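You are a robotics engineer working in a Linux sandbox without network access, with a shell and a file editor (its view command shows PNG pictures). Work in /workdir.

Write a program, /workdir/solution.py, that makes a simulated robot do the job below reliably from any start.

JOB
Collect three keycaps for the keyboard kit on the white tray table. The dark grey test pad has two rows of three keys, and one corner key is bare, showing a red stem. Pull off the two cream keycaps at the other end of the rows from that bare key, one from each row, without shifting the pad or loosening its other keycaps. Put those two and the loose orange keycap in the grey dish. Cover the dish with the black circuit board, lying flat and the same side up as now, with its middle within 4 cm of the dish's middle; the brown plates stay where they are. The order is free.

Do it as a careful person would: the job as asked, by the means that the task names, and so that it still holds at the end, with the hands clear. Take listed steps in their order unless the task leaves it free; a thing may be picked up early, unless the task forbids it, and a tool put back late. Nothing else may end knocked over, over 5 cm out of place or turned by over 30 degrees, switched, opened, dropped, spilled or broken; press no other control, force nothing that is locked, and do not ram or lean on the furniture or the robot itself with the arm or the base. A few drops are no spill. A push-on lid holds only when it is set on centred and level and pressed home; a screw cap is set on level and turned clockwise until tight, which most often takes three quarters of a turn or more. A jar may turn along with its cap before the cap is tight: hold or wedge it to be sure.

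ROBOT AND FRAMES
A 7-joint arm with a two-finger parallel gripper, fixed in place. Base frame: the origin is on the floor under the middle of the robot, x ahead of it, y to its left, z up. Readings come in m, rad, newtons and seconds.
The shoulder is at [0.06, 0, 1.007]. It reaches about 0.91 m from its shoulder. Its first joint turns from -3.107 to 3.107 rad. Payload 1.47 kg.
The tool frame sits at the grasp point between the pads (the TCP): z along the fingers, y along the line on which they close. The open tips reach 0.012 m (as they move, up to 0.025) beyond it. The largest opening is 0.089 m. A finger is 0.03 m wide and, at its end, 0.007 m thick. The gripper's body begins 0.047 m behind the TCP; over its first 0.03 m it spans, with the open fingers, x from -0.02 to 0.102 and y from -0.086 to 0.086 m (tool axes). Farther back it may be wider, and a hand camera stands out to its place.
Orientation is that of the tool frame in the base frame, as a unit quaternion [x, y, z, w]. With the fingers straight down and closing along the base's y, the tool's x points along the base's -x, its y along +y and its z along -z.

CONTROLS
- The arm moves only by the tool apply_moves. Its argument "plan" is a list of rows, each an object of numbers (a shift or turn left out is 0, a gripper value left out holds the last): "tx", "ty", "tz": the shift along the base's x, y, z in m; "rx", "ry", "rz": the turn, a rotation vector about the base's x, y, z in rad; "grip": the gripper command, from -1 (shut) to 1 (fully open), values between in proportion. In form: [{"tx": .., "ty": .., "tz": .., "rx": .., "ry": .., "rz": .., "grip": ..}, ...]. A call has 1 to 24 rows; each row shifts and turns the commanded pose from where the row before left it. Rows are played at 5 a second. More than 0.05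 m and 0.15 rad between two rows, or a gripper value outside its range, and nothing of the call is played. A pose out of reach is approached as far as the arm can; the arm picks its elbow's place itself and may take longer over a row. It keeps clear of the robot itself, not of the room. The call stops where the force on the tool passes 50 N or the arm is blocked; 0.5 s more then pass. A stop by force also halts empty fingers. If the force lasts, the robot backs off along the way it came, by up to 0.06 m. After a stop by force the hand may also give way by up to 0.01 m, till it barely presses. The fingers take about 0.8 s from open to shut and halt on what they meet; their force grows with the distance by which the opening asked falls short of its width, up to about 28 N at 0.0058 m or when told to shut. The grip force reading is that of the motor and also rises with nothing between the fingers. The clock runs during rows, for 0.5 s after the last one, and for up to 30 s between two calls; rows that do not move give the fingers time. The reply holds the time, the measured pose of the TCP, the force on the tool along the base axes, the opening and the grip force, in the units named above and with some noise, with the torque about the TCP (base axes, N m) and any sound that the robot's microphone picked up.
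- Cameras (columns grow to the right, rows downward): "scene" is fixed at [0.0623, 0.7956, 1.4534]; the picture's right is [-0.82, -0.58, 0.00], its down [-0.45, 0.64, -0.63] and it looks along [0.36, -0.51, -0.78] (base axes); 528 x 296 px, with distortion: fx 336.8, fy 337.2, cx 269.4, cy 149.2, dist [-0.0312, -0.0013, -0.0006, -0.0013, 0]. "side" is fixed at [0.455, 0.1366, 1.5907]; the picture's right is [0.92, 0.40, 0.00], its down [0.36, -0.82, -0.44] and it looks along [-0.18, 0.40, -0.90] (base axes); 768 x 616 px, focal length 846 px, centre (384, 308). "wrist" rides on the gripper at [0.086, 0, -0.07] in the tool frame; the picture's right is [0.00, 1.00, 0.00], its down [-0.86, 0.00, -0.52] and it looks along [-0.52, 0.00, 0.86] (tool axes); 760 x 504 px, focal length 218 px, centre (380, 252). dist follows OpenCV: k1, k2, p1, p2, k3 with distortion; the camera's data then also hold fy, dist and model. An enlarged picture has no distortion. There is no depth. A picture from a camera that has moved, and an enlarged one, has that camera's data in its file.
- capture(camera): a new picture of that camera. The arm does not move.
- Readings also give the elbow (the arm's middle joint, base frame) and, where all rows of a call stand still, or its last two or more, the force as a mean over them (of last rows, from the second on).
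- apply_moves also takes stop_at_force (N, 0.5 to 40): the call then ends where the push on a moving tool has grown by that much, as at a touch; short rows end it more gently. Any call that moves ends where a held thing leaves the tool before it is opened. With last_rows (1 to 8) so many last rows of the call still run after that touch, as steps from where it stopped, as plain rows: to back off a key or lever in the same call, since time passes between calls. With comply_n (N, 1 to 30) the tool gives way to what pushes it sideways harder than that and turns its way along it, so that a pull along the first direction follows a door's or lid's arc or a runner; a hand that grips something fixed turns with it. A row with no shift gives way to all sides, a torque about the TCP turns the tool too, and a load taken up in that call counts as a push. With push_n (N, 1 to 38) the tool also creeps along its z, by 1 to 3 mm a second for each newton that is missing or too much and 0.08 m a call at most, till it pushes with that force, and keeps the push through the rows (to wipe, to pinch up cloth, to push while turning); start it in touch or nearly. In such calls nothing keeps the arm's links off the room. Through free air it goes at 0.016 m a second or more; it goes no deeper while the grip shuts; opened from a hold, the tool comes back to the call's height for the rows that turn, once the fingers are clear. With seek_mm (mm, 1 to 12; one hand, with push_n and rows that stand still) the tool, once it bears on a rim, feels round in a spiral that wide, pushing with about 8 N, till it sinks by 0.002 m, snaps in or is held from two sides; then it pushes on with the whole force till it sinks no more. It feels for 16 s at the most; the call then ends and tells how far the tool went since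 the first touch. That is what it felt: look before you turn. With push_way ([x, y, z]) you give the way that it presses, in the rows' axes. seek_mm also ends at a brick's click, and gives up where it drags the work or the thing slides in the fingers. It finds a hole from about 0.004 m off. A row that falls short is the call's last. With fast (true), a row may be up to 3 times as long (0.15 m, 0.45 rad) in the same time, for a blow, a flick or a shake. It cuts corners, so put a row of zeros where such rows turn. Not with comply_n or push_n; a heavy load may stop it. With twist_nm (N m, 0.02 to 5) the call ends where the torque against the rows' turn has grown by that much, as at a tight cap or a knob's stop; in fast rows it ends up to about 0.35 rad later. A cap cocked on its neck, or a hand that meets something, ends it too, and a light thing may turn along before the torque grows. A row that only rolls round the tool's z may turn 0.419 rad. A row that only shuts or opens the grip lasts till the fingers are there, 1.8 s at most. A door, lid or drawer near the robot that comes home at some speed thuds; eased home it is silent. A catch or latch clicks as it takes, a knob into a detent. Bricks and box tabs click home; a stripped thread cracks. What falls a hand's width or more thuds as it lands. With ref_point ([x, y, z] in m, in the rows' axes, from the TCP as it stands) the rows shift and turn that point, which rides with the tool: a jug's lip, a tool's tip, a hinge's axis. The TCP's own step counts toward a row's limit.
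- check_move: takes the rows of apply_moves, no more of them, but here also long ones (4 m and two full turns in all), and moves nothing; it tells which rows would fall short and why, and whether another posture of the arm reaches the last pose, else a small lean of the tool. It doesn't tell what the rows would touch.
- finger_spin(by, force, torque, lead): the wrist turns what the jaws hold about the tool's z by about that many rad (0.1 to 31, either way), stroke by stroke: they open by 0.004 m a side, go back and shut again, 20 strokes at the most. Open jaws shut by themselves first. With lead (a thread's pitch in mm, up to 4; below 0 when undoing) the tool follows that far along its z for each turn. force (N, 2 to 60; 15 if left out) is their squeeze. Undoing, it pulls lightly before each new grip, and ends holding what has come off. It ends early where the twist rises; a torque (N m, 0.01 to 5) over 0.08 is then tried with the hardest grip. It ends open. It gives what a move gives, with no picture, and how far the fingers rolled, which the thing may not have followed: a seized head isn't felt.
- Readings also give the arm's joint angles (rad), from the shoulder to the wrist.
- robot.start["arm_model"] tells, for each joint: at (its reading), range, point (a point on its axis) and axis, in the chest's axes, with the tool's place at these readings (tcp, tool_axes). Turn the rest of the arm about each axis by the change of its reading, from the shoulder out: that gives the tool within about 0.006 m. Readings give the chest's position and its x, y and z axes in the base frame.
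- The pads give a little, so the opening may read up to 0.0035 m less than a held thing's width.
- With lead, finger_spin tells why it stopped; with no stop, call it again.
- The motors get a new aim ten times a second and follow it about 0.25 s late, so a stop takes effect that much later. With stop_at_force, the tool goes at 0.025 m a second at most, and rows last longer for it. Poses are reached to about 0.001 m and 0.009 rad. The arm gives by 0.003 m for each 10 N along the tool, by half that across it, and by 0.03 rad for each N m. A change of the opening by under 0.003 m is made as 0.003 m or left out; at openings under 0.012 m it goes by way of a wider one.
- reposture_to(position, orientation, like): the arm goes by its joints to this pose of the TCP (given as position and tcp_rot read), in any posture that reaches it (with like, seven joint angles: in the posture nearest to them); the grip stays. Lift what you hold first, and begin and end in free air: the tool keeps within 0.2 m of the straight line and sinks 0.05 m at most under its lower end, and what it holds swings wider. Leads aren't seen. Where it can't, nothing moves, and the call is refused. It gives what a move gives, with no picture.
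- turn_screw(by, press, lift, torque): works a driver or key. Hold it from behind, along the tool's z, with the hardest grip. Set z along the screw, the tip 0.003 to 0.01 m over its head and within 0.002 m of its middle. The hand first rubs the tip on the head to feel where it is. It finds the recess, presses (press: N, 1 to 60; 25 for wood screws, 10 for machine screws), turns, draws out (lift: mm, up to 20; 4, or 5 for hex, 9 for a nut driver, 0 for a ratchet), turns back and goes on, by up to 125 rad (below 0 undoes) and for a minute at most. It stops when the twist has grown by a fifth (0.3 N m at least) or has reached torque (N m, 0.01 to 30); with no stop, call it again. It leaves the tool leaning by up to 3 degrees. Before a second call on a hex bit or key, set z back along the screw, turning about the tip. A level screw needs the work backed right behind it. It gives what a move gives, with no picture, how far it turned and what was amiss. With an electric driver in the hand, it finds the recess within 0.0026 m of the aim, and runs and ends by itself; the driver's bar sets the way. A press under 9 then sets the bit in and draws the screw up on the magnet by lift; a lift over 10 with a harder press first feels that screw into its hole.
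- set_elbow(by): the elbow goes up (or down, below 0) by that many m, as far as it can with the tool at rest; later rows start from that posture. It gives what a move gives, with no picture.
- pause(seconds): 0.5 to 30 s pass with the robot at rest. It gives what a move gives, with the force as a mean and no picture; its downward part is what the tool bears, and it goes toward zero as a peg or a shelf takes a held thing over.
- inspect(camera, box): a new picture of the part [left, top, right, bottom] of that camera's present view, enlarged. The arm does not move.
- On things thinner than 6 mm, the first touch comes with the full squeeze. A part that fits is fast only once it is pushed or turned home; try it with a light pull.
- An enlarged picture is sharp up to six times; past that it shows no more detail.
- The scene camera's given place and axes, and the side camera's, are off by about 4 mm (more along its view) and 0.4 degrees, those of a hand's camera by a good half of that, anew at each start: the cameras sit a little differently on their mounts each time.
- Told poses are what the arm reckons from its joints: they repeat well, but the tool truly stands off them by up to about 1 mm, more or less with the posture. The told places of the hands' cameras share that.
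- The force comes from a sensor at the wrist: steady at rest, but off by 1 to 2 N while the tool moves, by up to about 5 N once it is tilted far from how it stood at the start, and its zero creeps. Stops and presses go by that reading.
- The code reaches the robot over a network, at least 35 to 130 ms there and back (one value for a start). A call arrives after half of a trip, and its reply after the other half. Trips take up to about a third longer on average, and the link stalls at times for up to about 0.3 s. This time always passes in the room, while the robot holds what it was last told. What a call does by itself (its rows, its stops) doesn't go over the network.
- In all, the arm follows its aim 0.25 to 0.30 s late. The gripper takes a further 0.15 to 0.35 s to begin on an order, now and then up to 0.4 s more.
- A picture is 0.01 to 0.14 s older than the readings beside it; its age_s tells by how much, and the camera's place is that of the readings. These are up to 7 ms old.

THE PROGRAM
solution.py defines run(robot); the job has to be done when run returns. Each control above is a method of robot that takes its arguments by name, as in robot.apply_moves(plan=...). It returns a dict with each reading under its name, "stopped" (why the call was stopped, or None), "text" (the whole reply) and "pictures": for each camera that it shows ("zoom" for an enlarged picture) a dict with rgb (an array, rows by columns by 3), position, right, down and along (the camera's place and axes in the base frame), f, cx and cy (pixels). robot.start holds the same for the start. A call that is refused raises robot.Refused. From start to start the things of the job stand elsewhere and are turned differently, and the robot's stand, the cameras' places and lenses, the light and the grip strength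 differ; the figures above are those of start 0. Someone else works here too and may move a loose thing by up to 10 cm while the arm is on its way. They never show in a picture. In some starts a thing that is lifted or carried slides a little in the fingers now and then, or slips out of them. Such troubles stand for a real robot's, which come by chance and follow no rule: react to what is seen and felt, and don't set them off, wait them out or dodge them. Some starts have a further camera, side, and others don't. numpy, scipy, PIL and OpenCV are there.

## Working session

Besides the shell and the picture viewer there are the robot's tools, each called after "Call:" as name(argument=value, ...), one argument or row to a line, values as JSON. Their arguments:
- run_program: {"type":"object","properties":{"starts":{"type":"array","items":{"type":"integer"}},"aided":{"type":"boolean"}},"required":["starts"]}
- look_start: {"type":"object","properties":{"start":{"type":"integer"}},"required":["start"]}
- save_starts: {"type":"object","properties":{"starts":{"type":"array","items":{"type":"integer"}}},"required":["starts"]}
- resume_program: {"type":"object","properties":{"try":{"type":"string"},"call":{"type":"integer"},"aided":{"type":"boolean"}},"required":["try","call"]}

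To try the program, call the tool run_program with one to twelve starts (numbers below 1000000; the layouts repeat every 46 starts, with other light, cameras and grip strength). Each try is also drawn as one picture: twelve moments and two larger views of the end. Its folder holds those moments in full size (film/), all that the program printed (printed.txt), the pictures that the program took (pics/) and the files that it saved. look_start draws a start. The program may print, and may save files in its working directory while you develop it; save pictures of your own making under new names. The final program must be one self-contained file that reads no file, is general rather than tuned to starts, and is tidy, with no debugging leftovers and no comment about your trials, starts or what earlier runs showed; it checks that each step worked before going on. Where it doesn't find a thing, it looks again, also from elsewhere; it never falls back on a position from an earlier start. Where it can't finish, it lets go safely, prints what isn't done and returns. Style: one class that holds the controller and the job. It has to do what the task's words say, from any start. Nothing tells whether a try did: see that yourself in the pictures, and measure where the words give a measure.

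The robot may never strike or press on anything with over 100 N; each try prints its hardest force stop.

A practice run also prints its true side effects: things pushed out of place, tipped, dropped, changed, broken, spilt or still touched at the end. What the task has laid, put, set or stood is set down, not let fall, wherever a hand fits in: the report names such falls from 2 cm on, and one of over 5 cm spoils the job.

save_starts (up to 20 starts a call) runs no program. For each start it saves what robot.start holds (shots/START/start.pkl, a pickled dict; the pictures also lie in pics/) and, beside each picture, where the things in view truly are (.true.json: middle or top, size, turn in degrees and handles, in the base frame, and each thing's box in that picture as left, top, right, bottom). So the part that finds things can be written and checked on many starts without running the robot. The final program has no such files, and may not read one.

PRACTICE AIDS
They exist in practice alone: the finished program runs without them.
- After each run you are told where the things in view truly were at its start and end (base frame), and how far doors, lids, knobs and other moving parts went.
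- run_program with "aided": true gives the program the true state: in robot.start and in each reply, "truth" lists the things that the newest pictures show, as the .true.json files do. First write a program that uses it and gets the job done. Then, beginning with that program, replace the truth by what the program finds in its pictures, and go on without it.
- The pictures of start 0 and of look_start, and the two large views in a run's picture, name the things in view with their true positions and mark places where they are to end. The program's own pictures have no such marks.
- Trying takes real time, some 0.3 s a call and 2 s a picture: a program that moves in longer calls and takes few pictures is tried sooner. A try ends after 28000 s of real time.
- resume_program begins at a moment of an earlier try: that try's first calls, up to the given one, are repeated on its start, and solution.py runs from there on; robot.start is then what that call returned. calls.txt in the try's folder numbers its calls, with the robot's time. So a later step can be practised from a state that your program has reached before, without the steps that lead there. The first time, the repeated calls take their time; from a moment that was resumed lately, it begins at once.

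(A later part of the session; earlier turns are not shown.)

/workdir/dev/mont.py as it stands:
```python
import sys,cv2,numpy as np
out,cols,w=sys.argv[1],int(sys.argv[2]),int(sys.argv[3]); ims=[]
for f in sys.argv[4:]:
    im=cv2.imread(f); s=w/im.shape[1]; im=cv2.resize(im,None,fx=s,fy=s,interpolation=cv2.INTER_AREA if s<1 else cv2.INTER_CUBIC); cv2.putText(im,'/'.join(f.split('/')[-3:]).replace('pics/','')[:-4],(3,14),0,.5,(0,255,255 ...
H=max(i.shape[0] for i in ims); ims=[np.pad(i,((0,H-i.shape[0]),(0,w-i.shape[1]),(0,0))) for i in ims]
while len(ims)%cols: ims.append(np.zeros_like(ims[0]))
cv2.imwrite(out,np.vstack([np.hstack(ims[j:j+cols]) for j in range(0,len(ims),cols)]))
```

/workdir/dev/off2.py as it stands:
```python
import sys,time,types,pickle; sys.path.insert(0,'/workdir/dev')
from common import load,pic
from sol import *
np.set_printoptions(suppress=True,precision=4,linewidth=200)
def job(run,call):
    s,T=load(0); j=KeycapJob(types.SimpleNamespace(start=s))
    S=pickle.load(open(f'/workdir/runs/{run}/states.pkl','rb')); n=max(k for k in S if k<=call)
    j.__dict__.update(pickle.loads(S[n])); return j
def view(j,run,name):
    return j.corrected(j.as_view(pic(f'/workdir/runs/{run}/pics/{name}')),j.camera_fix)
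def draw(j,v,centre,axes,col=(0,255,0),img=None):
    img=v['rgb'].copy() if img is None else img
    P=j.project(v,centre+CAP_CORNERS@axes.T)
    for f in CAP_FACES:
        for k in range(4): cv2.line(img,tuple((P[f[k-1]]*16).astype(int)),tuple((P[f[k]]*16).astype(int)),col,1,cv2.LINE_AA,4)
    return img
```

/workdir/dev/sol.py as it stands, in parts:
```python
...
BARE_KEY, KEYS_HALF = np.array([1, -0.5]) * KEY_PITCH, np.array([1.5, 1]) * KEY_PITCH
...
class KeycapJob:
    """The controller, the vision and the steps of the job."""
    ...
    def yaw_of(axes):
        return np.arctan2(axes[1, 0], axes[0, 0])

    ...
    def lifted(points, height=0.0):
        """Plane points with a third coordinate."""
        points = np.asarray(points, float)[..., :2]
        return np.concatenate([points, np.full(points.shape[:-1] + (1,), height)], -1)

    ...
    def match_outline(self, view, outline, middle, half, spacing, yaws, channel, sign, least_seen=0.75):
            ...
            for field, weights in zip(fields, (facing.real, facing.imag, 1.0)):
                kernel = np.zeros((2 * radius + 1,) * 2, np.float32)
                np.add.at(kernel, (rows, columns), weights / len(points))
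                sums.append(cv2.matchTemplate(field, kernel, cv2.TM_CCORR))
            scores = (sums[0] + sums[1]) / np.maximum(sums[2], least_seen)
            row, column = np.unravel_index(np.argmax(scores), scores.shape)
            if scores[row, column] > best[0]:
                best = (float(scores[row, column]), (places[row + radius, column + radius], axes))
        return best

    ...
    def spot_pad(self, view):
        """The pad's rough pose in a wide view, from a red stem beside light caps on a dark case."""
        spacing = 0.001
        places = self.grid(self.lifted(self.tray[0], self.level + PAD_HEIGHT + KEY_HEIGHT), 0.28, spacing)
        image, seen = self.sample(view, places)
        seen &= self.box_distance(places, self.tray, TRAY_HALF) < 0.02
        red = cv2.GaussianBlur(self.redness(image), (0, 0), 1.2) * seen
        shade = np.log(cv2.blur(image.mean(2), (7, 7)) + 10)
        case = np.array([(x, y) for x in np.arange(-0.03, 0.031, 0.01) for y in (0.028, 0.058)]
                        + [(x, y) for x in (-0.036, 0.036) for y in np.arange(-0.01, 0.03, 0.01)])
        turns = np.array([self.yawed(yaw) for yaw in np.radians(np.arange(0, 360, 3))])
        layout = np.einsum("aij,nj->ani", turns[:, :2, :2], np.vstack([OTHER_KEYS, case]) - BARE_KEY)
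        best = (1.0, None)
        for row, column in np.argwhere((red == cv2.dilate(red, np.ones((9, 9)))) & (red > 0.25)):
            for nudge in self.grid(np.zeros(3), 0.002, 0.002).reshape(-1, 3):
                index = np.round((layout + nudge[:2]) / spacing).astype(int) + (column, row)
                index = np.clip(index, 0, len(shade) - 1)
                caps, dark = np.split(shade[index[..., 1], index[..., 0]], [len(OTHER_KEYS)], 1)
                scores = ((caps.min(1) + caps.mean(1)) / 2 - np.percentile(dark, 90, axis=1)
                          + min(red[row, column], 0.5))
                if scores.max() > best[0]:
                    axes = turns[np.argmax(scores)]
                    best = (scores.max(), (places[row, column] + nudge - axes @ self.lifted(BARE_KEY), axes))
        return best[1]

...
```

Call:
run_program(
  starts=[79,82,83,84,85,86,90,46,54,56,74,87],
  aided=true,
)

```text
start 79: the program ran to its end; ended at 289 s after 185 calls; force stops 0; side effects: none; picture: runs/067_start79/film.png
truly, at the start (base frame, m): keycap four middle [0.401, 0.515, 0.765], turned 0.0 degrees; test dish top [0.305, 0.6, 0.744], turned -90.0 degrees; keycap one middle [0.401, 0.534, 0.765], turned 0.0 degrees; orange keycap middle [0.317, 0.507, 0.744], turned -123.0 degrees; black circuit board middle [0.187, 0.618, 0.747], turned -90.0 degrees; grey test dish middle [0.305, 0.6, 0.749], turned -90.0 degrees; six-key test pad middle [0.42, 0.55, 0.751], turned 0.0 degrees; keycap five middle [0.42, 0.515, 0.765], turned 0.0 degrees; keycap two middle [0.42, 0.534, 0.765], turned 0.0 degrees; test key six middle [0.439, 0.515, 0.762], slid to -0.0 (shut 0.0, open 0.004); keycap three middle [0.439, 0.534, 0.765], turned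 0.0 degrees; brown stepped plate middle [0.186, 0.616, 0.744], turned -90.0 degrees; brown stepped plate middle [0.186, 0.616, 0.741], turned -90.0 degrees; six-key test pad cord middle [0.43, 0.635, 0.766]; kitchen scale middle [-0.08, 0.48, 0.749], turned -90.0 degrees; six-key test pad plug middle [0.42, 0.7, 0.761], turned 0.0 degrees
truly, at the end (base frame, m): keycap four middle [0.328, 0.617, 0.748], turned 0.0 degrees; test dish top [0.305, 0.6, 0.744], turned -90.0 degrees; keycap one middle [0.311, 0.578, 0.748], turned -1.0 degrees; orange keycap middle [0.294, 0.619, 0.748], turned 180.0 degrees; black circuit board middle [0.311, 0.605, 0.759], turned -92.0 degrees; grey test dish middle [0.305, 0.6, 0.749], turned -90.0 degrees; six-key test pad middle [0.42, 0.55, 0.751], turned 0.0 degrees; six-key test pad cord middle [0.43, 0.635, 0.766]; test key one middle [0.4, 0.534, 0.762], slid to -0.0 (shut 0.0, open 0.004); six-key test pad plug middle [0.42, 0.7, 0.761], turned 0.0 degrees; keycap two middle [0.42, 0.534, 0.765], turned 0.0 degrees; test key four middle [0.4, 0.515, 0.762], slid to -0.0 (shut 0.0, open 0.004); keycap three middle [0.439, 0.534, 0.765], turned 0.0 degrees; keycap five middle [0.419, 0.515, 0.765], turned 0.0 degrees; test key six middle [0.438, 0.515, 0.762], slid to -0.0 (shut 0.0, open 0.004); brown stepped plate middle [0.19, 0.618, 0.744], turned -90.0 degrees
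truly, parts that move: test key six slides from 0 (shut) to 4 (open) mm: -0 at the start, -0 to -0 on the way, -0 at the end; test key four slides from 0 (shut) to 4 (open) mm: -0 at the start, -0 to 1.4 on the way, -0 at the end; test key one slides from 0 (shut) to 4 (open) mm: -0 at the start, -0 to -0 on the way, -0 at the end
Done.
pad+ loosen pull+ put+ pull+ put+ pick- pick+ put+ lift+ lay
t=289 calls=185 level=0.7403

start 82: the program ran to its end; ended at 260 s after 173 calls; force stops 0; side effects: none; picture: runs/067_start82/film.png
truly, at the start (base frame, m): keycap four middle [0.501, 0.415, 0.765], turned 0.0 degrees; test dish top [0.405, 0.5, 0.744], turned -90.0 degrees; keycap one middle [0.501, 0.434, 0.765], turned 0.0 degrees; orange keycap middle [0.409, 0.374, 0.744], turned 93.0 degrees; black circuit board middle [0.287, 0.518, 0.747], turned -90.0 degrees; grey test dish middle [0.405, 0.5, 0.749], turned -90.0 degrees; six-key test pad middle [0.52, 0.45, 0.751], turned 0.0 degrees; kitchen scale middle [0.02, 0.38, 0.749], turned -90.0 degrees; kitchen scale tare button middle [-0.066, 0.325, 0.759], slid to -0.0 (shut 0.0, open 0.002); black probe middle [0.007, 0.576, 0.745], turned 0.0 degrees; red probe middle [0.007, 0.621, 0.745], turned -1.0 degrees; sponge middle [-0.2, 0.325, 0.756]; meter dial middle [0.018, 0.72, 0.777], turned to 0.0 degrees (shut 0.0, open 100.0); brown stepped plate middle [0.286, 0.516, 0.744], turned -90.0 degrees; brown stepped plate middle [0.286, 0.516, 0.741], turned -90.0 degrees; red test lead middle [-0.122, 0.664, 0.743]
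truly, at the end (base frame, m): keycap four middle [0.429, 0.518, 0.748], turned 0.0 degrees; test dish top [0.406, 0.501, 0.744], turned -90.0 degrees; keycap one middle [0.414, 0.481, 0.748], turned 0.0 degrees; orange keycap middle [0.396, 0.522, 0.748], turned 179.0 degrees; black circuit board middle [0.412, 0.502, 0.759], turned -93.0 degrees; grey test dish middle [0.406, 0.501, 0.749], turned -90.0 degrees; six-key test pad middle [0.52, 0.453, 0.751], turned -1.0 degrees; six-key test pad cord middle [0.53, 0.537, 0.767]; six-key test pad plug middle [0.52, 0.6, 0.761], turned 0.0 degrees; test key one middle [0.5, 0.437, 0.762], slid to -0.0 (shut 0.0, open 0.004); keycap two middle [0.52, 0.437, 0.765], turned -1.0 degrees; test key four middle [0.5, 0.418, 0.762], slid to -0.0 (shut 0.0, open 0.004); keycap three middle [0.539, 0.436, 0.765], turned -1.0 degrees; keycap five middle [0.519, 0.418, 0.765], turned -1.0 degrees; test key six middle [0.538, 0.417, 0.762], slid to -0.0 (shut 0.0, open 0.004); brown stepped plate middle [0.289, 0.517, 0.744], turned -90.0 degrees
truly, parts that move: kitchen scale tare button slides from 0 (shut) to 2 (open) mm: -0 at the start, -0 to -0 on the way, -0 at the end; meter dial turns from 0 (shut) to 100 (open) degrees: 0 at the start, 0 to 0 on the way, 0 at the end; test key six slides from 0 (shut) to 4 (open) mm: -0 at the start, -0 to -0 on the way, -0 at the end; test key four slides from 0 (shut) to 4 (open) mm: -0 at the start, -0 to 0.8 on the way, -0 at the end; test key one slides from 0 (shut) to 4 (open) mm: -0 at the start, -0 to -0 on the way, -0 at the end
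Done.
pad+ loosen pull+ put+ pull+ put+ pick+ put+ lift+ lay
t=260 calls=173 level=0.7404

start 83: the program ran to its end; ended at 259 s after 171 calls; force stops 0; side effects: none; picture: runs/067_start83/film.png
truly, at the start (base frame, m): keycap four middle [0.301, 0.415, 0.765], turned 0.0 degrees; test dish top [0.205, 0.5, 0.744], turned -90.0 degrees; keycap one middle [0.301, 0.434, 0.765], turned 0.0 degrees; orange keycap middle [0.209, 0.417, 0.744], turned -159.0 degrees; black circuit board middle [0.087, 0.518, 0.747], turned -90.0 degrees; grey test dish middle [0.205, 0.5, 0.749], turned -90.0 degrees; six-key test pad middle [0.32, 0.45, 0.751], turned 0.0 degrees; brown stepped plate middle [0.086, 0.516, 0.744], turned -90.0 degrees; brown stepped plate middle [0.086, 0.516, 0.741], turned -90.0 degrees; keycap two middle [0.32, 0.434, 0.765], turned 0.0 degrees; keycap five middle [0.32, 0.415, 0.765], turned 0.0 degrees; keycap three middle [0.339, 0.434, 0.765], turned 0.0 degrees; test key six middle [0.339, 0.415, 0.762], slid to -0.0 (shut 0.0, open 0.004); six-key test pad cord middle [0.33, 0.535, 0.766]; narrow red and cream diode strip middle [0.084, 0.655, 0.742], turned -177.0 degrees; audio jack middle [0.043, 0.657, 0.743], turned -97.0 degrees
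truly, at the end (base frame, m): keycap four middle [0.204, 0.522, 0.748], turned 0.0 degrees; test dish top [0.205, 0.5, 0.744], turned -90.0 degrees; keycap one middle [0.226, 0.485, 0.748], turned 0.0 degrees; orange keycap middle [0.192, 0.48, 0.748], turned -91.0 degrees; black circuit board middle [0.213, 0.505, 0.759], turned -92.0 degrees; grey test dish middle [0.205, 0.5, 0.749], turned -90.0 degrees; six-key test pad middle [0.32, 0.449, 0.751], turned 1.0 degrees; test key one middle [0.301, 0.433, 0.762], slid to -0.0 (shut 0.0, open 0.004); keycap two middle [0.32, 0.433, 0.765], turned 1.0 degrees; six-key test pad cord middle [0.329, 0.535, 0.766]; test key four middle [0.301, 0.414, 0.762], slid to -0.0 (shut 0.0, open 0.004); keycap five middle [0.32, 0.414, 0.765], turned 1.0 degrees; keycap three middle [0.339, 0.433, 0.765], turned 1.0 degrees; test key six middle [0.339, 0.414, 0.762], slid to -0.0 (shut 0.0, open 0.004); six-key test pad plug middle [0.32, 0.599, 0.761], turned -1.0 degrees; brown stepped plate middle [0.089, 0.518, 0.744], turned -90.0 degrees
truly, parts that move: test key six slides from 0 (shut) to 4 (open) mm: -0 at the start, -0 to -0 on the way, -0 at the end; test key one slides from 0 (shut) to 4 (open) mm: -0 at the start, -0 to 1 on the way, -0 at the end; test key four slides from 0 (shut) to 4 (open) mm: -0 at the start, -0 to -0 on the way, -0 at the end
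Done.
pad+ loosen pull+ put+ pull+ put+ pick+ put+ lift+ lay
t=259 calls=171 level=0.7402

start 84: the program ran to its end; ended at 263 s after 173 calls; force stops 0; side effects: none; picture: runs/067_start84/film.png
truly, at the start (base frame, m): keycap four middle [0.451, 0.415, 0.765], turned 0.0 degrees; test dish top [0.355, 0.5, 0.744], turned -90.0 degrees; keycap one middle [0.451, 0.434, 0.765], turned 0.0 degrees; orange keycap middle [0.379, 0.406, 0.744], turned -104.0 degrees; black circuit board middle [0.237, 0.518, 0.747], turned -90.0 degrees; grey test dish middle [0.355, 0.5, 0.749], turned -90.0 degrees; six-key test pad middle [0.47, 0.45, 0.751], turned 0.0 degrees; kitchen scale middle [-0.03, 0.38, 0.749], turned -90.0 degrees; brown stepped plate middle [0.236, 0.516, 0.744], turned -90.0 degrees; brown stepped plate middle [0.236, 0.516, 0.741], turned -90.0 degrees; kitchen scale tare button middle [-0.116, 0.325, 0.759], slid to -0.0 (shut 0.0, open 0.002); black probe middle [-0.043, 0.576, 0.745], turned 0.0 degrees; red probe middle [-0.043, 0.621, 0.745], turned -1.0 degrees; audio jack middle [0.193, 0.657, 0.743], turned -97.0 degrees; reset switch middle [0.185, 0.665, 0.743], turned -114.0 degrees; narrow red and cream diode strip middle [0.234, 0.655, 0.742], turned -177.0 degrees
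truly, at the end (base frame, m): keycap four middle [0.375, 0.48, 0.748], turned 1.0 degrees; test dish top [0.355, 0.5, 0.744], turned -90.0 degrees; keycap one middle [0.379, 0.521, 0.748], turned 0.0 degrees; orange keycap middle [0.343, 0.51, 0.748], turned -90.0 degrees; black circuit board middle [0.364, 0.507, 0.759], turned -92.0 degrees; grey test dish middle [0.355, 0.5, 0.749], turned -90.0 degrees; six-key test pad middle [0.47, 0.447, 0.751], turned 0.0 degrees; six-key test pad cord middle [0.479, 0.534, 0.766]; six-key test pad plug middle [0.47, 0.599, 0.761], turned 0.0 degrees; test key one middle [0.451, 0.431, 0.762], slid to -0.0 (shut 0.0, open 0.004); keycap two middle [0.47, 0.431, 0.765], turned 0.0 degrees; keycap three middle [0.489, 0.432, 0.765], turned 0.0 degrees; test key four middle [0.451, 0.412, 0.762], slid to -0.0 (shut 0.0, open 0.004); keycap five middle [0.47, 0.412, 0.765], turned 0.0 degrees; test key six middle [0.489, 0.413, 0.762], slid to -0.0 (shut 0.0, open 0.004); brown stepped plate middle [0.24, 0.518, 0.744], turned -90.0 degrees
truly, parts that move: kitchen scale tare button slides from 0 (shut) to 2 (open) mm: -0 at the start, -0 to -0 on the way, -0 at the end; test key six slides from 0 (shut) to 4 (open) mm: -0 at the start, -0 to -0 on the way, -0 at the end; test key one slides from 0 (shut) to 4 (open) mm: -0 at the start, -0 to 0.9 on the way, -0 at the end; test key four slides from 0 (shut) to 4 (open) mm: -0 at the start, -0 to -0 on the way, -0 at the end
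Done.
pad+ loosen pull+ put+ pull+ put+ pick+ put+ lift+ lay
t=263 calls=173 level=0.7401

start 85: the program ran to its end; ended at 260 s after 172 calls; force stops 0; side effects: none; picture: runs/067_start85/film.png
truly, at the start (base frame, m): keycap four middle [0.501, 0.415, 0.765], turned 0.0 degrees; test dish top [0.405, 0.5, 0.744], turned -90.0 degrees; keycap one middle [0.501, 0.434, 0.765], turned 0.0 degrees; orange keycap middle [0.395, 0.387, 0.744], turned 173.0 degrees; black circuit board middle [0.287, 0.518, 0.747], turned -90.0 degrees; grey test dish middle [0.405, 0.5, 0.749], turned -90.0 degrees; six-key test pad middle [0.52, 0.45, 0.751], turned 0.0 degrees; brown stepped plate middle [0.286, 0.516, 0.744], turned -90.0 degrees; brown stepped plate middle [0.286, 0.516, 0.741], turned -90.0 degrees; kitchen scale middle [0.02, 0.38, 0.749], turned -90.0 degrees; audio jack middle [0.243, 0.657, 0.743], turned -97.0 degrees; reset switch middle [0.235, 0.665, 0.743], turned -114.0 degrees; narrow red and cream diode strip middle [0.284, 0.655, 0.742], turned -177.0 degrees; black probe middle [0.007, 0.576, 0.745], turned 0.0 degrees; kitchen scale tare button middle [-0.066, 0.325, 0.759], slid to -0.0 (shut 0.0, open 0.002); 12-way socket strip middle [0.235, 0.687, 0.742], turned -89.0 degrees
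truly, at the end (base frame, m): keycap four middle [0.428, 0.517, 0.748], turned 0.0 degrees; test dish top [0.405, 0.5, 0.744], turned -90.0 degrees; keycap one middle [0.409, 0.482, 0.748], turned 0.0 degrees; orange keycap middle [0.389, 0.523, 0.748], turned 89.0 degrees; black circuit board middle [0.41, 0.502, 0.759], turned -92.0 degrees; grey test dish middle [0.405, 0.5, 0.749], turned -90.0 degrees; six-key test pad middle [0.519, 0.454, 0.751], turned -1.0 degrees; six-key test pad cord middle [0.531, 0.538, 0.767]; six-key test pad plug middle [0.52, 0.6, 0.761], turned 0.0 degrees; test key one middle [0.5, 0.439, 0.762], slid to -0.0 (shut 0.0, open 0.004); keycap two middle [0.519, 0.438, 0.765], turned -1.0 degrees; test key four middle [0.499, 0.42, 0.762], slid to -0.0 (shut 0.0, open 0.004); keycap three middle [0.538, 0.438, 0.765], turned -1.0 degrees; keycap five middle [0.519, 0.419, 0.765], turned -1.0 degrees; test key six middle [0.538, 0.419, 0.762], slid to -0.0 (shut 0.0, open 0.004); brown stepped plate middle [0.289, 0.517, 0.744], turned -90.0 degrees
truly, parts that move: kitchen scale tare button slides from 0 (shut) to 2 (open) mm: -0 at the start, -0 to -0 on the way, -0 at the end; test key six slides from 0 (shut) to 4 (open) mm: -0 at the start, -0 to -0 on the way, -0 at the end; test key four slides from 0 (shut) to 4 (open) mm: -0 at the start, -0 to -0 on the way, -0 at the end; test key one slides from 0 (shut) to 4 (open) mm: -0 at the start, -0 to -0 on the way, -0 at the end
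Done.
pad+ loosen pull+ put+ pull+ put+ pick+ put+ lift+ lay
t=260 calls=172 level=0.7402

start 86: the program ran to its end; ended at 827 s after 335 calls; force stops 0; side effects: none; picture: runs/067_start86/film.png
truly, at the start (base frame, m): keycap four middle [0.501, 0.465, 0.765], turned 0.0 degrees; test dish top [0.405, 0.55, 0.744], turned -90.0 degrees; keycap one middle [0.501, 0.484, 0.765], turned 0.0 degrees; orange keycap middle [0.339, 0.442, 0.744], turned 16.0 degrees; black circuit board middle [0.287, 0.568, 0.747], turned -90.0 degrees; grey test dish middle [0.405, 0.55, 0.749], turned -90.0 degrees; six-key test pad middle [0.52, 0.5, 0.751], turned 0.0 degrees; kitchen scale middle [0.02, 0.43, 0.749], turned -90.0 degrees; brown stepped plate middle [0.286, 0.566, 0.744], turned -90.0 degrees; brown stepped plate middle [0.286, 0.566, 0.741], turned -90.0 degrees; black probe middle [0.007, 0.626, 0.745], turned 0.0 degrees; red probe middle [0.007, 0.671, 0.745], turned -1.0 degrees; audio jack middle [0.243, 0.707, 0.743], turned -97.0 degrees; sponge middle [-0.2, 0.375, 0.756]; reset switch middle [0.235, 0.715, 0.743], turned -114.0 degrees; narrow red and cream diode strip middle [0.284, 0.705, 0.742], turned -177.0 degrees
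truly, at the end (base frame, m): keycap four middle [0.391, 0.535, 0.748], turned 66.0 degrees; test dish top [0.405, 0.55, 0.744], turned -90.0 degrees; keycap one middle [0.427, 0.571, 0.748], turned 0.0 degrees; orange keycap middle [0.379, 0.495, 0.762], turned 0.0 degrees; black circuit board middle [0.287, 0.568, 0.747], turned -90.0 degrees; grey test dish middle [0.405, 0.55, 0.749], turned -90.0 degrees; six-key test pad middle [0.52, 0.499, 0.751], turned 0.0 degrees; six-key test pad plug middle [0.52, 0.649, 0.761], turned 0.0 degrees; six-key test pad cord middle [0.53, 0.584, 0.766]; brown stepped plate middle [0.286, 0.566, 0.744], turned -90.0 degrees; brown stepped plate middle [0.286, 0.566, 0.741], turned -90.0 degrees; test key one middle [0.501, 0.483, 0.762], slid to -0.0 (shut 0.0, open 0.004); keycap two middle [0.52, 0.483, 0.765], turned 0.0 degrees; test key four middle [0.501, 0.464, 0.762], slid to -0.0 (shut 0.0, open 0.004); keycap five middle [0.52, 0.463, 0.765], turned 0.0 degrees; keycap three middle [0.539, 0.483, 0.765], turned 0.0 degrees
truly, parts that move: test key six slides from 0 (shut) to 4 (open) mm: -0 at the start, -0 to -0 on the way, -0 at the end; test key four slides from 0 (shut) to 4 (open) mm: -0 at the start, -0 to 0.8 on the way, -0 at the end; test key one slides from 0 (shut) to 4 (open) mm: -0 at the start, -0 to -0 on the way, -0 at the end
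Not done: putting the three keycaps in the dish; covering the dish with the circuit board.
pad+ loosen pull- pull+ put+ pick+ put- pick+ put+ pick- pick- pick- pick- pick- pick- pick- pick- pick- pick-
t=827 calls=335 level=0.7402

start 90: the program ran to its end; ended at 257 s after 171 calls; force stops 0; side effects: none; picture: runs/067_start90/film.png
truly, at the start (base frame, m): keycap four middle [0.501, 0.415, 0.765], turned 0.0 degrees; test dish top [0.405, 0.5, 0.744], turned -90.0 degrees; keycap one middle [0.501, 0.434, 0.765], turned 0.0 degrees; orange keycap middle [0.354, 0.414, 0.744], turned -96.0 degrees; black circuit board middle [0.287, 0.518, 0.747], turned -90.0 degrees; grey test dish middle [0.405, 0.5, 0.749], turned -90.0 degrees; six-key test pad middle [0.52, 0.45, 0.751], turned 0.0 degrees; kitchen scale middle [0.02, 0.38, 0.749], turned -90.0 degrees; brown stepped plate middle [0.286, 0.516, 0.744], turned -90.0 degrees; brown stepped plate middle [0.286, 0.516, 0.741], turned -90.0 degrees; black probe middle [0.007, 0.576, 0.745], turned 0.0 degrees; red probe middle [0.007, 0.621, 0.745], turned -1.0 degrees; audio jack middle [0.243, 0.657, 0.743], turned -97.0 degrees; reset switch middle [0.235, 0.665, 0.743], turned -114.0 degrees; narrow red and cream diode strip middle [0.284, 0.655, 0.742], turned -177.0 degrees; 12-way socket strip middle [0.235, 0.687, 0.742], turned -89.0 degrees
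truly, at the end (base frame, m): keycap four middle [0.426, 0.516, 0.748], turned 0.0 degrees; test dish top [0.404, 0.5, 0.744], turned -90.0 degrees; keycap one middle [0.406, 0.479, 0.748], turned 0.0 degrees; orange keycap middle [0.391, 0.521, 0.748], turned -90.0 degrees; black circuit board middle [0.408, 0.5, 0.759], turned -92.0 degrees; grey test dish middle [0.404, 0.5, 0.749], turned -90.0 degrees; six-key test pad middle [0.52, 0.449, 0.751], turned 0.0 degrees; six-key test pad cord middle [0.53, 0.535, 0.766]; six-key test pad plug middle [0.52, 0.599, 0.761], turned 0.0 degrees; test key one middle [0.501, 0.433, 0.762], slid to -0.0 (shut 0.0, open 0.004); keycap two middle [0.52, 0.433, 0.765], turned 0.0 degrees; test key four middle [0.501, 0.414, 0.762], slid to -0.0 (shut 0.0, open 0.004); keycap three middle [0.539, 0.433, 0.765], turned 0.0 degrees; keycap five middle [0.52, 0.414, 0.765], turned 0.0 degrees; test key six middle [0.539, 0.414, 0.762], slid to -0.0 (shut 0.0, open 0.004); brown stepped plate middle [0.291, 0.518, 0.744], turned -90.0 degrees
truly, parts that move: test key six slides from 0 (shut) to 4 (open) mm: -0 at the start, -0 to -0 on the way, -0 at the end; test key four slides from 0 (shut) to 4 (open) mm: -0 at the start, -0 to 1.4 on the way, -0 at the end; test key one slides from 0 (shut) to 4 (open) mm: -0 at the start, -0 to -0 on the way, -0 at the end
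Done.
pad+ loosen pull+ put+ pull+ put+ pick+ put+ lift+ lay
t=256 calls=171 level=0.7405

start 46: the program ran to its end; ended at 287 s after 184 calls; force stops 0; side effects: none; picture: runs/067_start46/film.png
truly, at the start (base frame, m): keycap four middle [0.466, 0.493, 0.767], turned -78.0 degrees; test dish top [0.397, 0.504, 0.744], turned -93.0 degrees; keycap one middle [0.484, 0.497, 0.769], turned -78.0 degrees; orange keycap middle [0.349, 0.373, 0.744], turned 158.0 degrees; black circuit board middle [0.287, 0.518, 0.747], turned -90.0 degrees; grey test dish middle [0.397, 0.504, 0.749], turned -93.0 degrees; six-key test pad middle [0.505, 0.482, 0.757], turned -78.0 degrees; striped scarf middle [0.706, 0.171, 0.776]; test key six middle [0.474, 0.456, 0.763], slid to -0.0 (shut 0.0, open 0.004); black shawl middle [0.738, 0.215, 0.671]; keycap three middle [0.492, 0.459, 0.769], turned -78.0 degrees; brown storage carton middle [0.87, 0.18, 0.828], turned -91.0 degrees; keycap five middle [0.47, 0.474, 0.767], turned -78.0 degrees
truly, at the end (base frame, m): keycap four middle [0.394, 0.472, 0.748], turned -93.0 degrees; test dish top [0.39, 0.505, 0.744], turned -93.0 degrees; keycap one middle [0.397, 0.503, 0.748], turned -94.0 degrees; orange keycap middle [0.393, 0.523, 0.748], turned 176.0 degrees; black circuit board middle [0.392, 0.507, 0.759], turned -96.0 degrees; grey test dish middle [0.39, 0.505, 0.749], turned -93.0 degrees; six-key test pad middle [0.505, 0.481, 0.756], turned -77.0 degrees; keycap five middle [0.47, 0.473, 0.767], turned -77.0 degrees; keycap two middle [0.488, 0.477, 0.769], turned -77.0 degrees; test key four middle [0.466, 0.492, 0.763], slid to -0.0 (shut 0.0, open 0.004); keycap three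 middle [0.493, 0.459, 0.769], turned -77.0 degrees; test key one middle [0.484, 0.496, 0.765], slid to -0.0 (shut 0.0, open 0.004); test key six middle [0.474, 0.454, 0.763], slid to -0.0 (shut 0.0, open 0.004); six-key test pad cord middle [0.547, 0.537, 0.752]; brown stepped plate middle [0.288, 0.517, 0.744], turned -90.0 degrees; brown stepped plate middle [0.288, 0.517, 0.741], turned -90.0 degrees
truly, parts that move: test key six slides from 0 (shut) to 4 (open) mm: -0 at the start, -0 to -0 on the way, -0 at the end; test key four slides from 0 (shut) to 4 (open) mm: -0 at the start, -0 to 2.6 on the way, -0 at the end; test key one slides from 0 (shut) to 4 (open) mm: -0 at the start, -0 to -0 on the way, -0 at the end
Done.
pad+ nudge+ loosen loosen pull+ put+ pull+ put+ pick+ put+ lift+ lay
t=287 calls=184 level=0.7407

start 54: the program ran to its end; ended at 314 s after 195 calls; force stops 1, the hardest at 50 N; side effects: none; picture: runs/067_start54/film.png
truly, at the start (base frame, m): keycap four middle [0.507, 0.411, 0.765], turned 85.0 degrees; test dish top [0.355, 0.5, 0.744], turned -90.0 degrees; keycap one middle [0.488, 0.413, 0.765], turned 85.0 degrees; orange keycap middle [0.324, 0.374, 0.744], turned 30.0 degrees; black circuit board middle [0.237, 0.518, 0.747], turned -90.0 degrees; grey test dish middle [0.355, 0.5, 0.749], turned -90.0 degrees; six-key test pad middle [0.474, 0.433, 0.751], turned 85.0 degrees; striped scarf middle [0.656, 0.171, 0.776]; keycap two middle [0.49, 0.432, 0.765], turned 85.0 degrees; keycap five middle [0.509, 0.43, 0.765], turned 85.0 degrees; keycap three middle [0.492, 0.451, 0.765], turned 85.0 degrees; test key six middle [0.511, 0.449, 0.762], slid to -0.0 (shut 0.0, open 0.004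)
truly, at the end (base frame, m): keycap four middle [0.364, 0.529, 0.748], turned 90.0 degrees; test dish top [0.354, 0.5, 0.744], turned -90.0 degrees; keycap one middle [0.363, 0.484, 0.748], turned 90.0 degrees; orange keycap middle [0.333, 0.472, 0.748], turned 90.0 degrees; black circuit board middle [0.359, 0.502, 0.759], turned -95.0 degrees; grey test dish middle [0.354, 0.5, 0.749], turned -90.0 degrees; six-key test pad middle [0.477, 0.431, 0.751], turned 85.0 degrees; six-key test pad cord middle [0.436, 0.501, 0.757]; six-key test pad plug middle [0.47, 0.6, 0.761], turned -3.0 degrees; keycap three middle [0.495, 0.449, 0.765], turned 85.0 degrees; keycap two middle [0.493, 0.43, 0.765], turned 85.0 degrees; test key six middle [0.513, 0.447, 0.762], slid to -0.0 (shut 0.0, open 0.004); keycap five middle [0.512, 0.428, 0.765], turned 85.0 degrees; test key one middle [0.491, 0.411, 0.762], slid to -0.0 (shut 0.0, open 0.004); test key four middle [0.51, 0.409, 0.762], slid to -0.0 (shut 0.0, open 0.004); brown stepped plate middle [0.239, 0.518, 0.744], turned -90.0 degrees
truly, parts that move: test key six slides from 0 (shut) to 4 (open) mm: -0 at the start, -0 to -0 on the way, -0 at the end; test key one slides from 0 (shut) to 4 (open) mm: -0 at the start, -0 to -0 on the way, -0 at the end; test key four slides from 0 (shut) to 4 (open) mm: -0 at the start, -0 to -0 on the way, -0 at the end
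Done.
pad+ loosen pull+ put+ pull+ put+ pick- pick+ put+ lift+ lay
t=314 calls=195 level=0.7399

start 56: the program ran to its end; ended at 275 s after 174 calls; force stops 0; side effects: none; picture: runs/067_start56/film.png
truly, at the start (base frame, m): keycap four middle [0.514, 0.432, 0.765], turned 100.0 degrees; test dish top [0.355, 0.5, 0.744], turned -90.0 degrees; keycap one middle [0.495, 0.429, 0.765], turned 100.0 degrees; orange keycap middle [0.368, 0.415, 0.744], turned 83.0 degrees; black circuit board middle [0.237, 0.518, 0.747], turned -90.0 degrees; grey test dish middle [0.355, 0.5, 0.749], turned -90.0 degrees; six-key test pad middle [0.476, 0.445, 0.751], turned 100.0 degrees; keycap two middle [0.492, 0.448, 0.765], turned 100.0 degrees; keycap five middle [0.511, 0.451, 0.765], turned 100.0 degrees; keycap three middle [0.489, 0.466, 0.765], turned 100.0 degrees; six-key test pad cord middle [0.437, 0.499, 0.762]; six-key test pad plug middle [0.471, 0.599, 0.761], turned -6.0 degrees; flat pin box middle [0.606, 0.418, 0.703], turned -110.0 degrees; brown stepped plate middle [0.236, 0.516, 0.744], turned -90.0 degrees; striped scarf middle [0.656, 0.171, 0.776]; brown stepped plate middle [0.236, 0.516, 0.741], turned -90.0 degrees
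truly, at the end (base frame, m): keycap four middle [0.364, 0.528, 0.748], turned 90.0 degrees; test dish top [0.355, 0.5, 0.744], turned -90.0 degrees; keycap one middle [0.362, 0.484, 0.748], turned 90.0 degrees; orange keycap middle [0.336, 0.506, 0.748], turned 0.0 degrees; black circuit board middle [0.36, 0.504, 0.759], turned -92.0 degrees; grey test dish middle [0.355, 0.5, 0.749], turned -90.0 degrees; six-key test pad middle [0.477, 0.445, 0.751], turned 98.0 degrees; six-key test pad cord middle [0.437, 0.5, 0.763]; six-key test pad plug middle [0.471, 0.6, 0.761], turned -6.0 degrees; keycap three middle [0.49, 0.466, 0.765], turned 98.0 degrees; keycap two middle [0.493, 0.447, 0.765], turned 98.0 degrees; test key six middle [0.509, 0.469, 0.762], slid to -0.0 (shut 0.0, open 0.004); keycap five middle [0.512, 0.45, 0.765], turned 98.0 degrees; test key one middle [0.496, 0.428, 0.762], slid to -0.0 (shut 0.0, open 0.004); test key four middle [0.515, 0.431, 0.762], slid to -0.0 (shut 0.0, open 0.004); brown stepped plate middle [0.239, 0.519, 0.744], turned -90.0 degrees
truly, parts that move: test key six slides from 0 (shut) to 4 (open) mm: -0 at the start, -0 to -0 on the way, -0 at the end; test key one slides from 0 (shut) to 4 (open) mm: -0 at the start, -0 to 0.1 on the way, -0 at the end; test key four slides from 0 (shut) to 4 (open) mm: -0 at the start, -0 to -0 on the way, -0 at the end
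Done.
pad+ loosen pull+ put+ pull+ put+ pick+ put+ lift+ lay
t=275 calls=174 level=0.7402

start 74: the program ran to its end; ended at 70 s after 43 calls; force stops 0; side effects: none; picture: runs/067_start74/film.png
truly, at the start (base frame, m): keycap four middle [0.568, 0.459, 0.765], turned 89.0 degrees; test dish top [0.404, 0.5, 0.744], turned -90.0 degrees; keycap one middle [0.549, 0.459, 0.765], turned 89.0 degrees; orange keycap middle [0.457, 0.396, 0.744], turned 102.0 degrees; black circuit board middle [0.286, 0.518, 0.747], turned -90.0 degrees; grey test dish middle [0.404, 0.5, 0.749], turned -90.0 degrees; six-key test pad middle [0.533, 0.478, 0.751], turned 89.0 degrees; black probe middle [0.007, 0.576, 0.745], turned 0.0 degrees; kitchen scale middle [0.02, 0.38, 0.749], turned -90.0 degrees; red probe middle [0.007, 0.621, 0.745], turned -1.0 degrees; meter dial middle [0.018, 0.72, 0.777], turned to 0.0 degrees (shut 0.0, open 100.0); kitchen scale tare button middle [-0.066, 0.325, 0.759], slid to -0.0 (shut 0.0, open 0.002); green multimeter middle [0.03, 0.72, 0.755], turned -90.0 degrees; brown stepped plate middle [0.286, 0.516, 0.744], turned -90.0 degrees; brown stepped plate middle [0.286, 0.516, 0.741], turned -90.0 degrees; reset switch middle [0.235, 0.665, 0.743], turned -114.0 degrees
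truly, at the end (base frame, m): keycap four middle [0.568, 0.459, 0.765], turned 89.0 degrees; test dish top [0.404, 0.5, 0.744], turned -90.0 degrees; keycap one middle [0.549, 0.459, 0.765], turned 89.0 degrees; orange keycap middle [0.457, 0.396, 0.744], turned 102.0 degrees; black circuit board middle [0.286, 0.518, 0.747], turned -90.0 degrees; grey test dish middle [0.404, 0.5, 0.749], turned -90.0 degrees; six-key test pad middle [0.533, 0.478, 0.751], turned 89.0 degrees; keycap two middle [0.549, 0.478, 0.765], turned 89.0 degrees; keycap five middle [0.568, 0.478, 0.765], turned 89.0 degrees; keycap three middle [0.549, 0.497, 0.765], turned 89.0 degrees; test key six middle [0.568, 0.497, 0.762], slid to -0.0 (shut 0.0, open 0.004); six-key test pad cord middle [0.483, 0.518, 0.764]; six-key test pad plug middle [0.52, 0.6, 0.761], turned -1.0 degrees; white eraser middle [0.65, 0.481, 0.706], turned -90.0 degrees; small white carton middle [0.656, 0.522, 0.711], turned -88.0 degrees; flat pin box middle [0.656, 0.418, 0.703], turned -110.0 degrees
truly, parts that move: meter dial turns from 0 (shut) to 100 (open) degrees: 0 at the start, 0 to 0 on the way, 0 at the end; kitchen scale tare button slides from 0 (shut) to 2 (open) mm: -0 at the start, -0 to -0 on the way, -0 at the end; test key six slides from 0 (shut) to 4 (open) mm: -0 at the start, -0 to -0 on the way, -0 at the end
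Not done: finding the tray, the test pad, the circuit board and the dish; taking the two cream keycaps off the pad; putting the three keycaps in the dish; covering the dish with the circuit board.
pad- pad- pad-
t=70 calls=43 level=0.7431

start 87: the program ran to its end; ended at 301 s after 177 calls; force stops 0; side effects: none; picture: runs/067_start87/film.png
truly, at the start (base frame, m): keycap four middle [0.513, 0.47, 0.765], turned 101.0 degrees; test dish top [0.353, 0.5, 0.744], turned -90.0 degrees; keycap one middle [0.495, 0.466, 0.765], turned 101.0 degrees; orange keycap middle [0.304, 0.372, 0.744], turned 21.0 degrees; black circuit board middle [0.236, 0.518, 0.747], turned -90.0 degrees; grey test dish middle [0.353, 0.5, 0.749], turned -90.0 degrees; six-key test pad middle [0.475, 0.482, 0.751], turned 101.0 degrees; striped scarf middle [0.656, 0.171, 0.776]; keycap two middle [0.491, 0.485, 0.765], turned 101.0 degrees; keycap five middle [0.51, 0.489, 0.765], turned 101.0 degrees; keycap three middle [0.488, 0.504, 0.765], turned 101.0 degrees; six-key test pad cord middle [0.431, 0.523, 0.758]; test key six middle [0.506, 0.507, 0.762], slid to -0.0 (shut 0.0, open 0.004)
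truly, at the end (base frame, m): keycap four middle [0.362, 0.528, 0.748], turned 90.0 degrees; test dish top [0.353, 0.501, 0.744], turned -90.0 degrees; keycap one middle [0.362, 0.484, 0.748], turned 92.0 degrees; orange keycap middle [0.341, 0.474, 0.748], turned 89.0 degrees; black circuit board middle [0.359, 0.506, 0.759], turned -93.0 degrees; grey test dish middle [0.353, 0.501, 0.749], turned -90.0 degrees; six-key test pad middle [0.476, 0.482, 0.751], turned 99.0 degrees; six-key test pad cord middle [0.431, 0.523, 0.758]; keycap three middle [0.489, 0.503, 0.765], turned 99.0 degrees; keycap two middle [0.492, 0.484, 0.765], turned 99.0 degrees; test key one middle [0.495, 0.466, 0.762], slid to -0.0 (shut 0.0, open 0.004); keycap five middle [0.511, 0.488, 0.765], turned 99.0 degrees; test key six middle [0.508, 0.506, 0.762], slid to -0.0 (shut 0.0, open 0.004); test key four middle [0.514, 0.469, 0.762], slid to -0.0 (shut 0.0, open 0.004); six-key test pad plug middle [0.47, 0.6, 0.761], turned 0.0 degrees; brown stepped plate middle [0.239, 0.518, 0.744], turned -90.0 degrees
truly, parts that move: test key six slides from 0 (shut) to 4 (open) mm: -0 at the start, -0 to -0 on the way, -0 at the end; test key one slides from 0 (shut) to 4 (open) mm: -0 at the start, -0 to 0.5 on the way, -0 at the end; test key four slides from 0 (shut) to 4 (open) mm: -0 at the start, -0 to -0 on the way, -0 at the end
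Done.
pad+ loosen pull+ put+ pull+ put+ pick+ put+ lift+ lay
t=300 calls=177 level=0.7401
```

```bash
cd /workdir; grep -v TRUTH runs/067_start74/log.txt | cut -c1-170 | head -32; echo; grep -n -B14 -A8 'STOP.*50\|passed\|blocked' runs/067_start54/log.txt | cut -c1-230 | head -60
```

```text
    #1 apply7 t6 p[0.2808, 0.5103, 1.0178] F[-0.2, -0.1, 0.3] M[0.01, -0.03, 0.0] w0.0888 g0 j7 -2.00
    #2 capture {'camera': 'wrist'}
    #3 inspect {'camera': 'wrist', 'box': [300, 77, 469, 256]}
find_tray -> True
    #4 apply2 t9 p[0.2805, 0.5103, 1.0177] F[0.12, -0.18, 0.06] M[0.05, 0.0, 0.0] w0.0600 g0 j7 -2.00
    #5 apply5 t11 p[0.412, 0.4911, 0.9833] F[0.3, -0.1, 0.0] M[0.01, 0.05, -0.01] w0.0600 g0 j7 -2.25
    #6 capture {'camera': 'wrist'}
spot_pad -> ([0.5495, 0.4763, 0.7731],A(90.0,tilt 0.0))
    #7 apply13 t14 p[0.5495, 0.4409, 0.8932] F[0.2, 0.3, 0.3] M[-0.03, 0.01, 0.0] w0.0600 g0 j7 -1.00
    #8 inspect {'camera': 'wrist', 'box': [264, 29, 495, 279]}
spot_pad -> None
    #9 apply24 t20 p[0.5497, 0.4751, 0.8932] F[0.2, -0.1, 0.4] M[0.01, 0.04, -0.01] w0.0600 g0 j7 2.05
    #10 inspect {'camera': 'wrist', 'box': [327, 172, 432, 269]}
    #11 apply3 t22 p[0.5495, 0.476, 0.8333] F[0.3, 0.0, -0.2] M[-0.01, 0.05, 0.0] w0.0600 g0 j7 2.02
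    #12 inspect {'camera': 'wrist', 'box': [310, 191, 449, 310]}
    #13 apply13 t25 p[0.5492, 0.4768, 0.833] F[0.2, -0.2, 0.0] M[0.03, 0.04, 0.0] w0.0600 g0 j7 0.52
    #14 inspect {'camera': 'wrist', 'box': [310, 190, 449, 310]}
    #15 apply13 t28 p[0.5488, 0.4768, 0.8329] F[0.4, 0.0, -0.1] M[-0.01, 0.07, 0.0] w0.0600 g0 j7 -0.95
    #16 inspect {'camera': 'wrist', 'box': [311, 192, 450, 311]}
measure_pad -> False
    #17 apply13 t32 p[0.4988, 0.5163, 0.9437] F[0.3, -0.2, -0.1] M[0.02, 0.04, 0.0] w0.0600 g0 j7 -2.32
    #18 capture {'camera': 'wrist'}
spot_pad -> ([0.551, 0.4767, 0.7731],A(90.0,tilt 0.0))
    #19 apply13 t35 p[0.5506, 0.4413, 0.893] F[0.4, 0.0, -0.1] M[-0.01, 0.05, 0.0] w0.0600 g0 j7 -1.01
    #20 inspect {'camera': 'wrist', 'box': [265, 31, 495, 280]}
spot_pad -> None
    #21 apply24 t41 p[0.5502, 0.4761, 0.8929] F[0.3, 0.0, -0.1] M[0.0, 0.04, 0.0] w0.0600 g0 j7 2.06
    #22 inspect {'camera': 'wrist', 'box': [326, 172, 431, 269]}
    #23 apply3 t42 p[0.5511, 0.4766, 0.8339] F[0.4, -0.4, 0.0] M[0.06, 0.06, 0.0] w0.0600 g0 j7 2.02
    #24 inspect {'camera': 'wrist', 'box': [310, 190, 448, 309]}
    #25 apply13 t46 p[0.5509, 0.4772, 0.8321] F[0.3, -0.1, 0.0] M[0.01, 0.05, 0.0] w0.0600 g0 j7 0.53
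    #26 inspect {'camera': 'wrist', 'box': [310, 191, 450, 311]}

227-locate_cap -> ([0.3235, 0.3732, 0.7444],A(30.0,tilt 0.0))
228-plan_grasp -> ([0.3209, 0.3828, 0.7444],A(105.0,tilt 0.0),0.0300)
229-    #121 apply2 t196 p[0.2655, 0.3783, 0.8251] F[0.2, -0.2, 0.3] M[0.01, 0.01, -0.02] w0.0600 g0 j7 0.97
230-    #122 apply11 t199 p[0.3206, 0.3836, 0.8245] F[0.5, -0.2, 0.2] M[0.0, 0.06, -0.01] w0.0600 g0 j7 2.01
231-    #123 apply2 t200 p[0.3215, 0.3828, 0.811] F[0.2, -0.5, 0.4] M[0.05, 0.03, -0.01] w0.0600 g0 j7 1.98
232-    #124 inspect {'camera': 'wrist', 'box': [318, 181, 443, 289]}
233-measure_cap -> (1.0117,[0.3235, 0.3732, 0.7444],A(25.0,tilt 0.0))
234-    #125 apply2 t202 p[0.3213, 0.3827, 0.8111] F[0.45, -0.34, 0.25] M[0.0, 0.05, -0.01] w0.0300 g0 j7 1.99
235-    #126 apply4 t203 p[0.3209, 0.3822, 0.7876] F[0.1, -0.5, 0.6] M[0.06, 0.01, -0.01] w0.0300 g0 j7 1.93
236-    #127 apply2 t204 p[0.3204, 0.3834, 0.7866] F[0.4, -0.5, 0.3] M[0.06, 0.05, 0.0] w0.0300 g0 j7 1.94
237-    #128 apply10 t207 p[0.3212, 0.3835, 0.769] F[0.5, -0.4, 0.4] M[0.04, 0.08, 0.0] w0.0300 g0 j7 1.90
238-    #129 apply16 t210 p[0.3215, 0.3834, 0.7651] F[-0.1, -0.5, 0.9] M[0.04, 0.02, -0.01] w0.0300 g0 j7 1.89 STOP stopped in row 10: the force on the tool changed by as much 
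239-touch_down -> 0.0006
240-    #130 apply1 t210 p[0.3213, 0.3834, 0.766] F[0.3, -0.4, 0.3] M[0.05, 0.05, -0.01] w0.0300 g0 j7 1.89
241:    #131 apply2 t212 p[0.3213, 0.3829, 0.7665] F[-0.08, -0.68, 1.79] M[0.01, 0.07, -0.01] w0.0188 g0 j7 1.89 STOP stopped in row 1: the force on the tool passed its limit at 
242-    #132 pause t213 p[0.3215, 0.3833, 0.7669] F[0.34, -0.38, 0.48] M[0.03, 0.06, -0.01] w0.0188 g0 j7 1.89
243-    #133 apply2 t214 p[0.3215, 0.3833, 0.767] F[0.36, -0.38, 0.47] M[0.03, 0.04, -0.01] w0.0300 g0 j7 1.89
244-pick_cap -> False
245-    #134 apply3 t215 p[0.3209, 0.3835, 0.8247] F[0.7, -0.2, 0.2] M[0.02, 0.09, -0.01] w0.0300 g0 j7 2.02
246-    #135 apply2 t217 p[0.321, 0.3835, 0.8247] F[0.59, -0.28, 0.22] M[0.02, 0.09, -0.02] w0.0600 g0 j7 2.02
247-    #136 apply6 t219 p[0.3406, 0.553, 0.8472] F[0.4, -0.7, 0.2] M[0.09, 0.06, 0.0] w0.0600 g0 j7 2.12
248-    #137 inspect {'camera': 'wrist', 'box': [255, 2, 507, 267]}
249-track_dish -> 0.0015
```

```bash
cd /workdir; ls runs/067_start74/pics | grep png | head -12; cd runs/067_start74/pics; python3 /workdir/dev/mont.py /workdir/dev/m.png 4 380 $(ls *.png | sed -n 5,12p)
```

```text
000_scene.png
000_side.png
000_wrist.png
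003_wrist.png
004_zoom.png
007_wrist.png
010_zoom.png
013_zoom.png
015_zoom.png
017_zoom.png
020_zoom.png
022_wrist.png
```

View /workdir/dev/m.png

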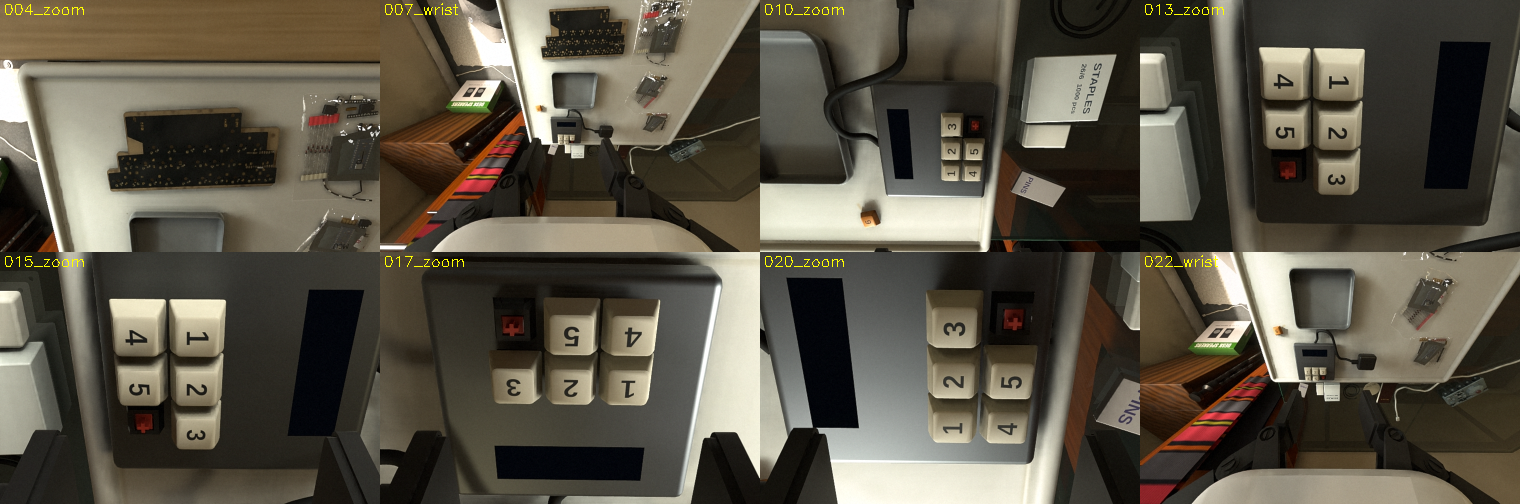

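```bash
cd /workdir/dev; cat > y1.py <<'EOF'
from off2 import *
import sol,inspect,textwrap
src=textwrap.dedent(inspect.getsource(KeycapJob.spot_pad)).replace("best = (1.0, None)","best = (-9.0, None,None)").replace("axes @ self.lifted(BARE_KEY), axes))","axes @ self.lifted(BARE_KEY), axes),(red[row,column],caps[np.argmax(scores)],np.percentile(dark[np.argmax(scores)],90),dark[np.argmax(scores)]))").replace("return best[1]","return best")
exec(src,sol.__dict__); KeycapJob.spot2=sol.spot_pad
j=job('067_start74',8); print(j.tray, j.level)
for n in ('007_wrist','010_zoom','022_wrist'):
    v=view(j,'067_start74',n+'.png'); b=j.spot2(v); print(n,b[0],b[1][0],np.degrees(j.yaw_of(b[1][1])),b[2])
EOF
python3 y1.py; cat common.py | head -30
```

```text
(array([0.393 , 0.6113, 0.7581]), array([[ 1.    ,  0.0035, -0.    ],
       [-0.0035,  1.    ,  0.    ],
       [ 0.    , -0.    ,  1.    ]])) 0.7431092224163205
import json,pickle,glob,os,numpy as np,cv2
def load(i):
    s=pickle.load(open(f'/workdir/shots/{i}/start.pkl','rb'))
    T={}
    for f in glob.glob(f'/workdir/shots/{i}/pics/*.true.json'):
        for t in json.load(open(f))['things']: T.setdefault(t['name'],t)
    return s,T
def project(c,P):
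    P=np.atleast_2d(P)-np.array(c['position']); z=P@np.array(c['along']); x=P@np.array(c['right'])/z; y=P@np.array(c['down'])/z
    if 'dist' in c:
        k1,k2,p1,p2,k3=c['dist']; r=x*x+y*y; g=1+k1*r+k2*r*r+k3*r**3
        x,y=x*g+2*p1*x*y+p2*(r+2*x*x), y*g+p1*(r+2*y*y)+2*p2*x*y
    return np.stack([c['f']*x+c['cx'],c.get('fy',c['f'])*y+c['cy']],1),z
def ortho(c,x0,x1,y0,y1,z,res):
    xs=np.arange(x0,x1,res); ys=np.arange(y1,y0,-res); X,Y=np.meshgrid(xs,ys)
    uv,d=project(c,np.stack([X.ravel(),Y.ravel(),np.full(X.size,z)],1)); uv[d<0.01]=-10
    m=uv.reshape(*X.shape,2).astype(np.float32)
    return cv2.remap(c['rgb'],m[...,0]-.5,m[...,1]-.5,cv2.INTER_CUBIC)
def pic(path):
    c=json.load(open(path+'.json')); c={k:(np.array(v) if isinstance(v,list) else v) for k,v in c.items()}
    c['rgb']=cv2.imread(path+'.png')[:,:,::-1].copy(); return cTraceback (most recent call last):
  File "/workdir/dev/y1.py", line 7, in <module>
    v=view(j,'067_start74',n+'.png'); b=j.spot2(v); print(n,b[0],b[1][0],np.degrees(j.yaw_of(b[1][1])),b[2])
  File "/workdir/dev/off2.py", line 10, in view
    return j.corrected(j.as_view(pic(f'/workdir/runs/{run}/pics/{name}')),j.camera_fix)
                                 ~~~^^^^^^^^^^^^^^^^^^^^^^^^^^^^^^^^^^^^
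  File "/workdir/dev/common.py", line 20, in pic
    c=json.load(open(path+'.json')); c={k:(np.array(v) if isinstance(v,list) else v) for k,v in c.items()}
                ~~~~^^^^^^^^^^^^^^
FileNotFoundError: [Errno 2] No such file or directory: '/workdir/runs/067_start74/pics/007_wrist.png.json'
```

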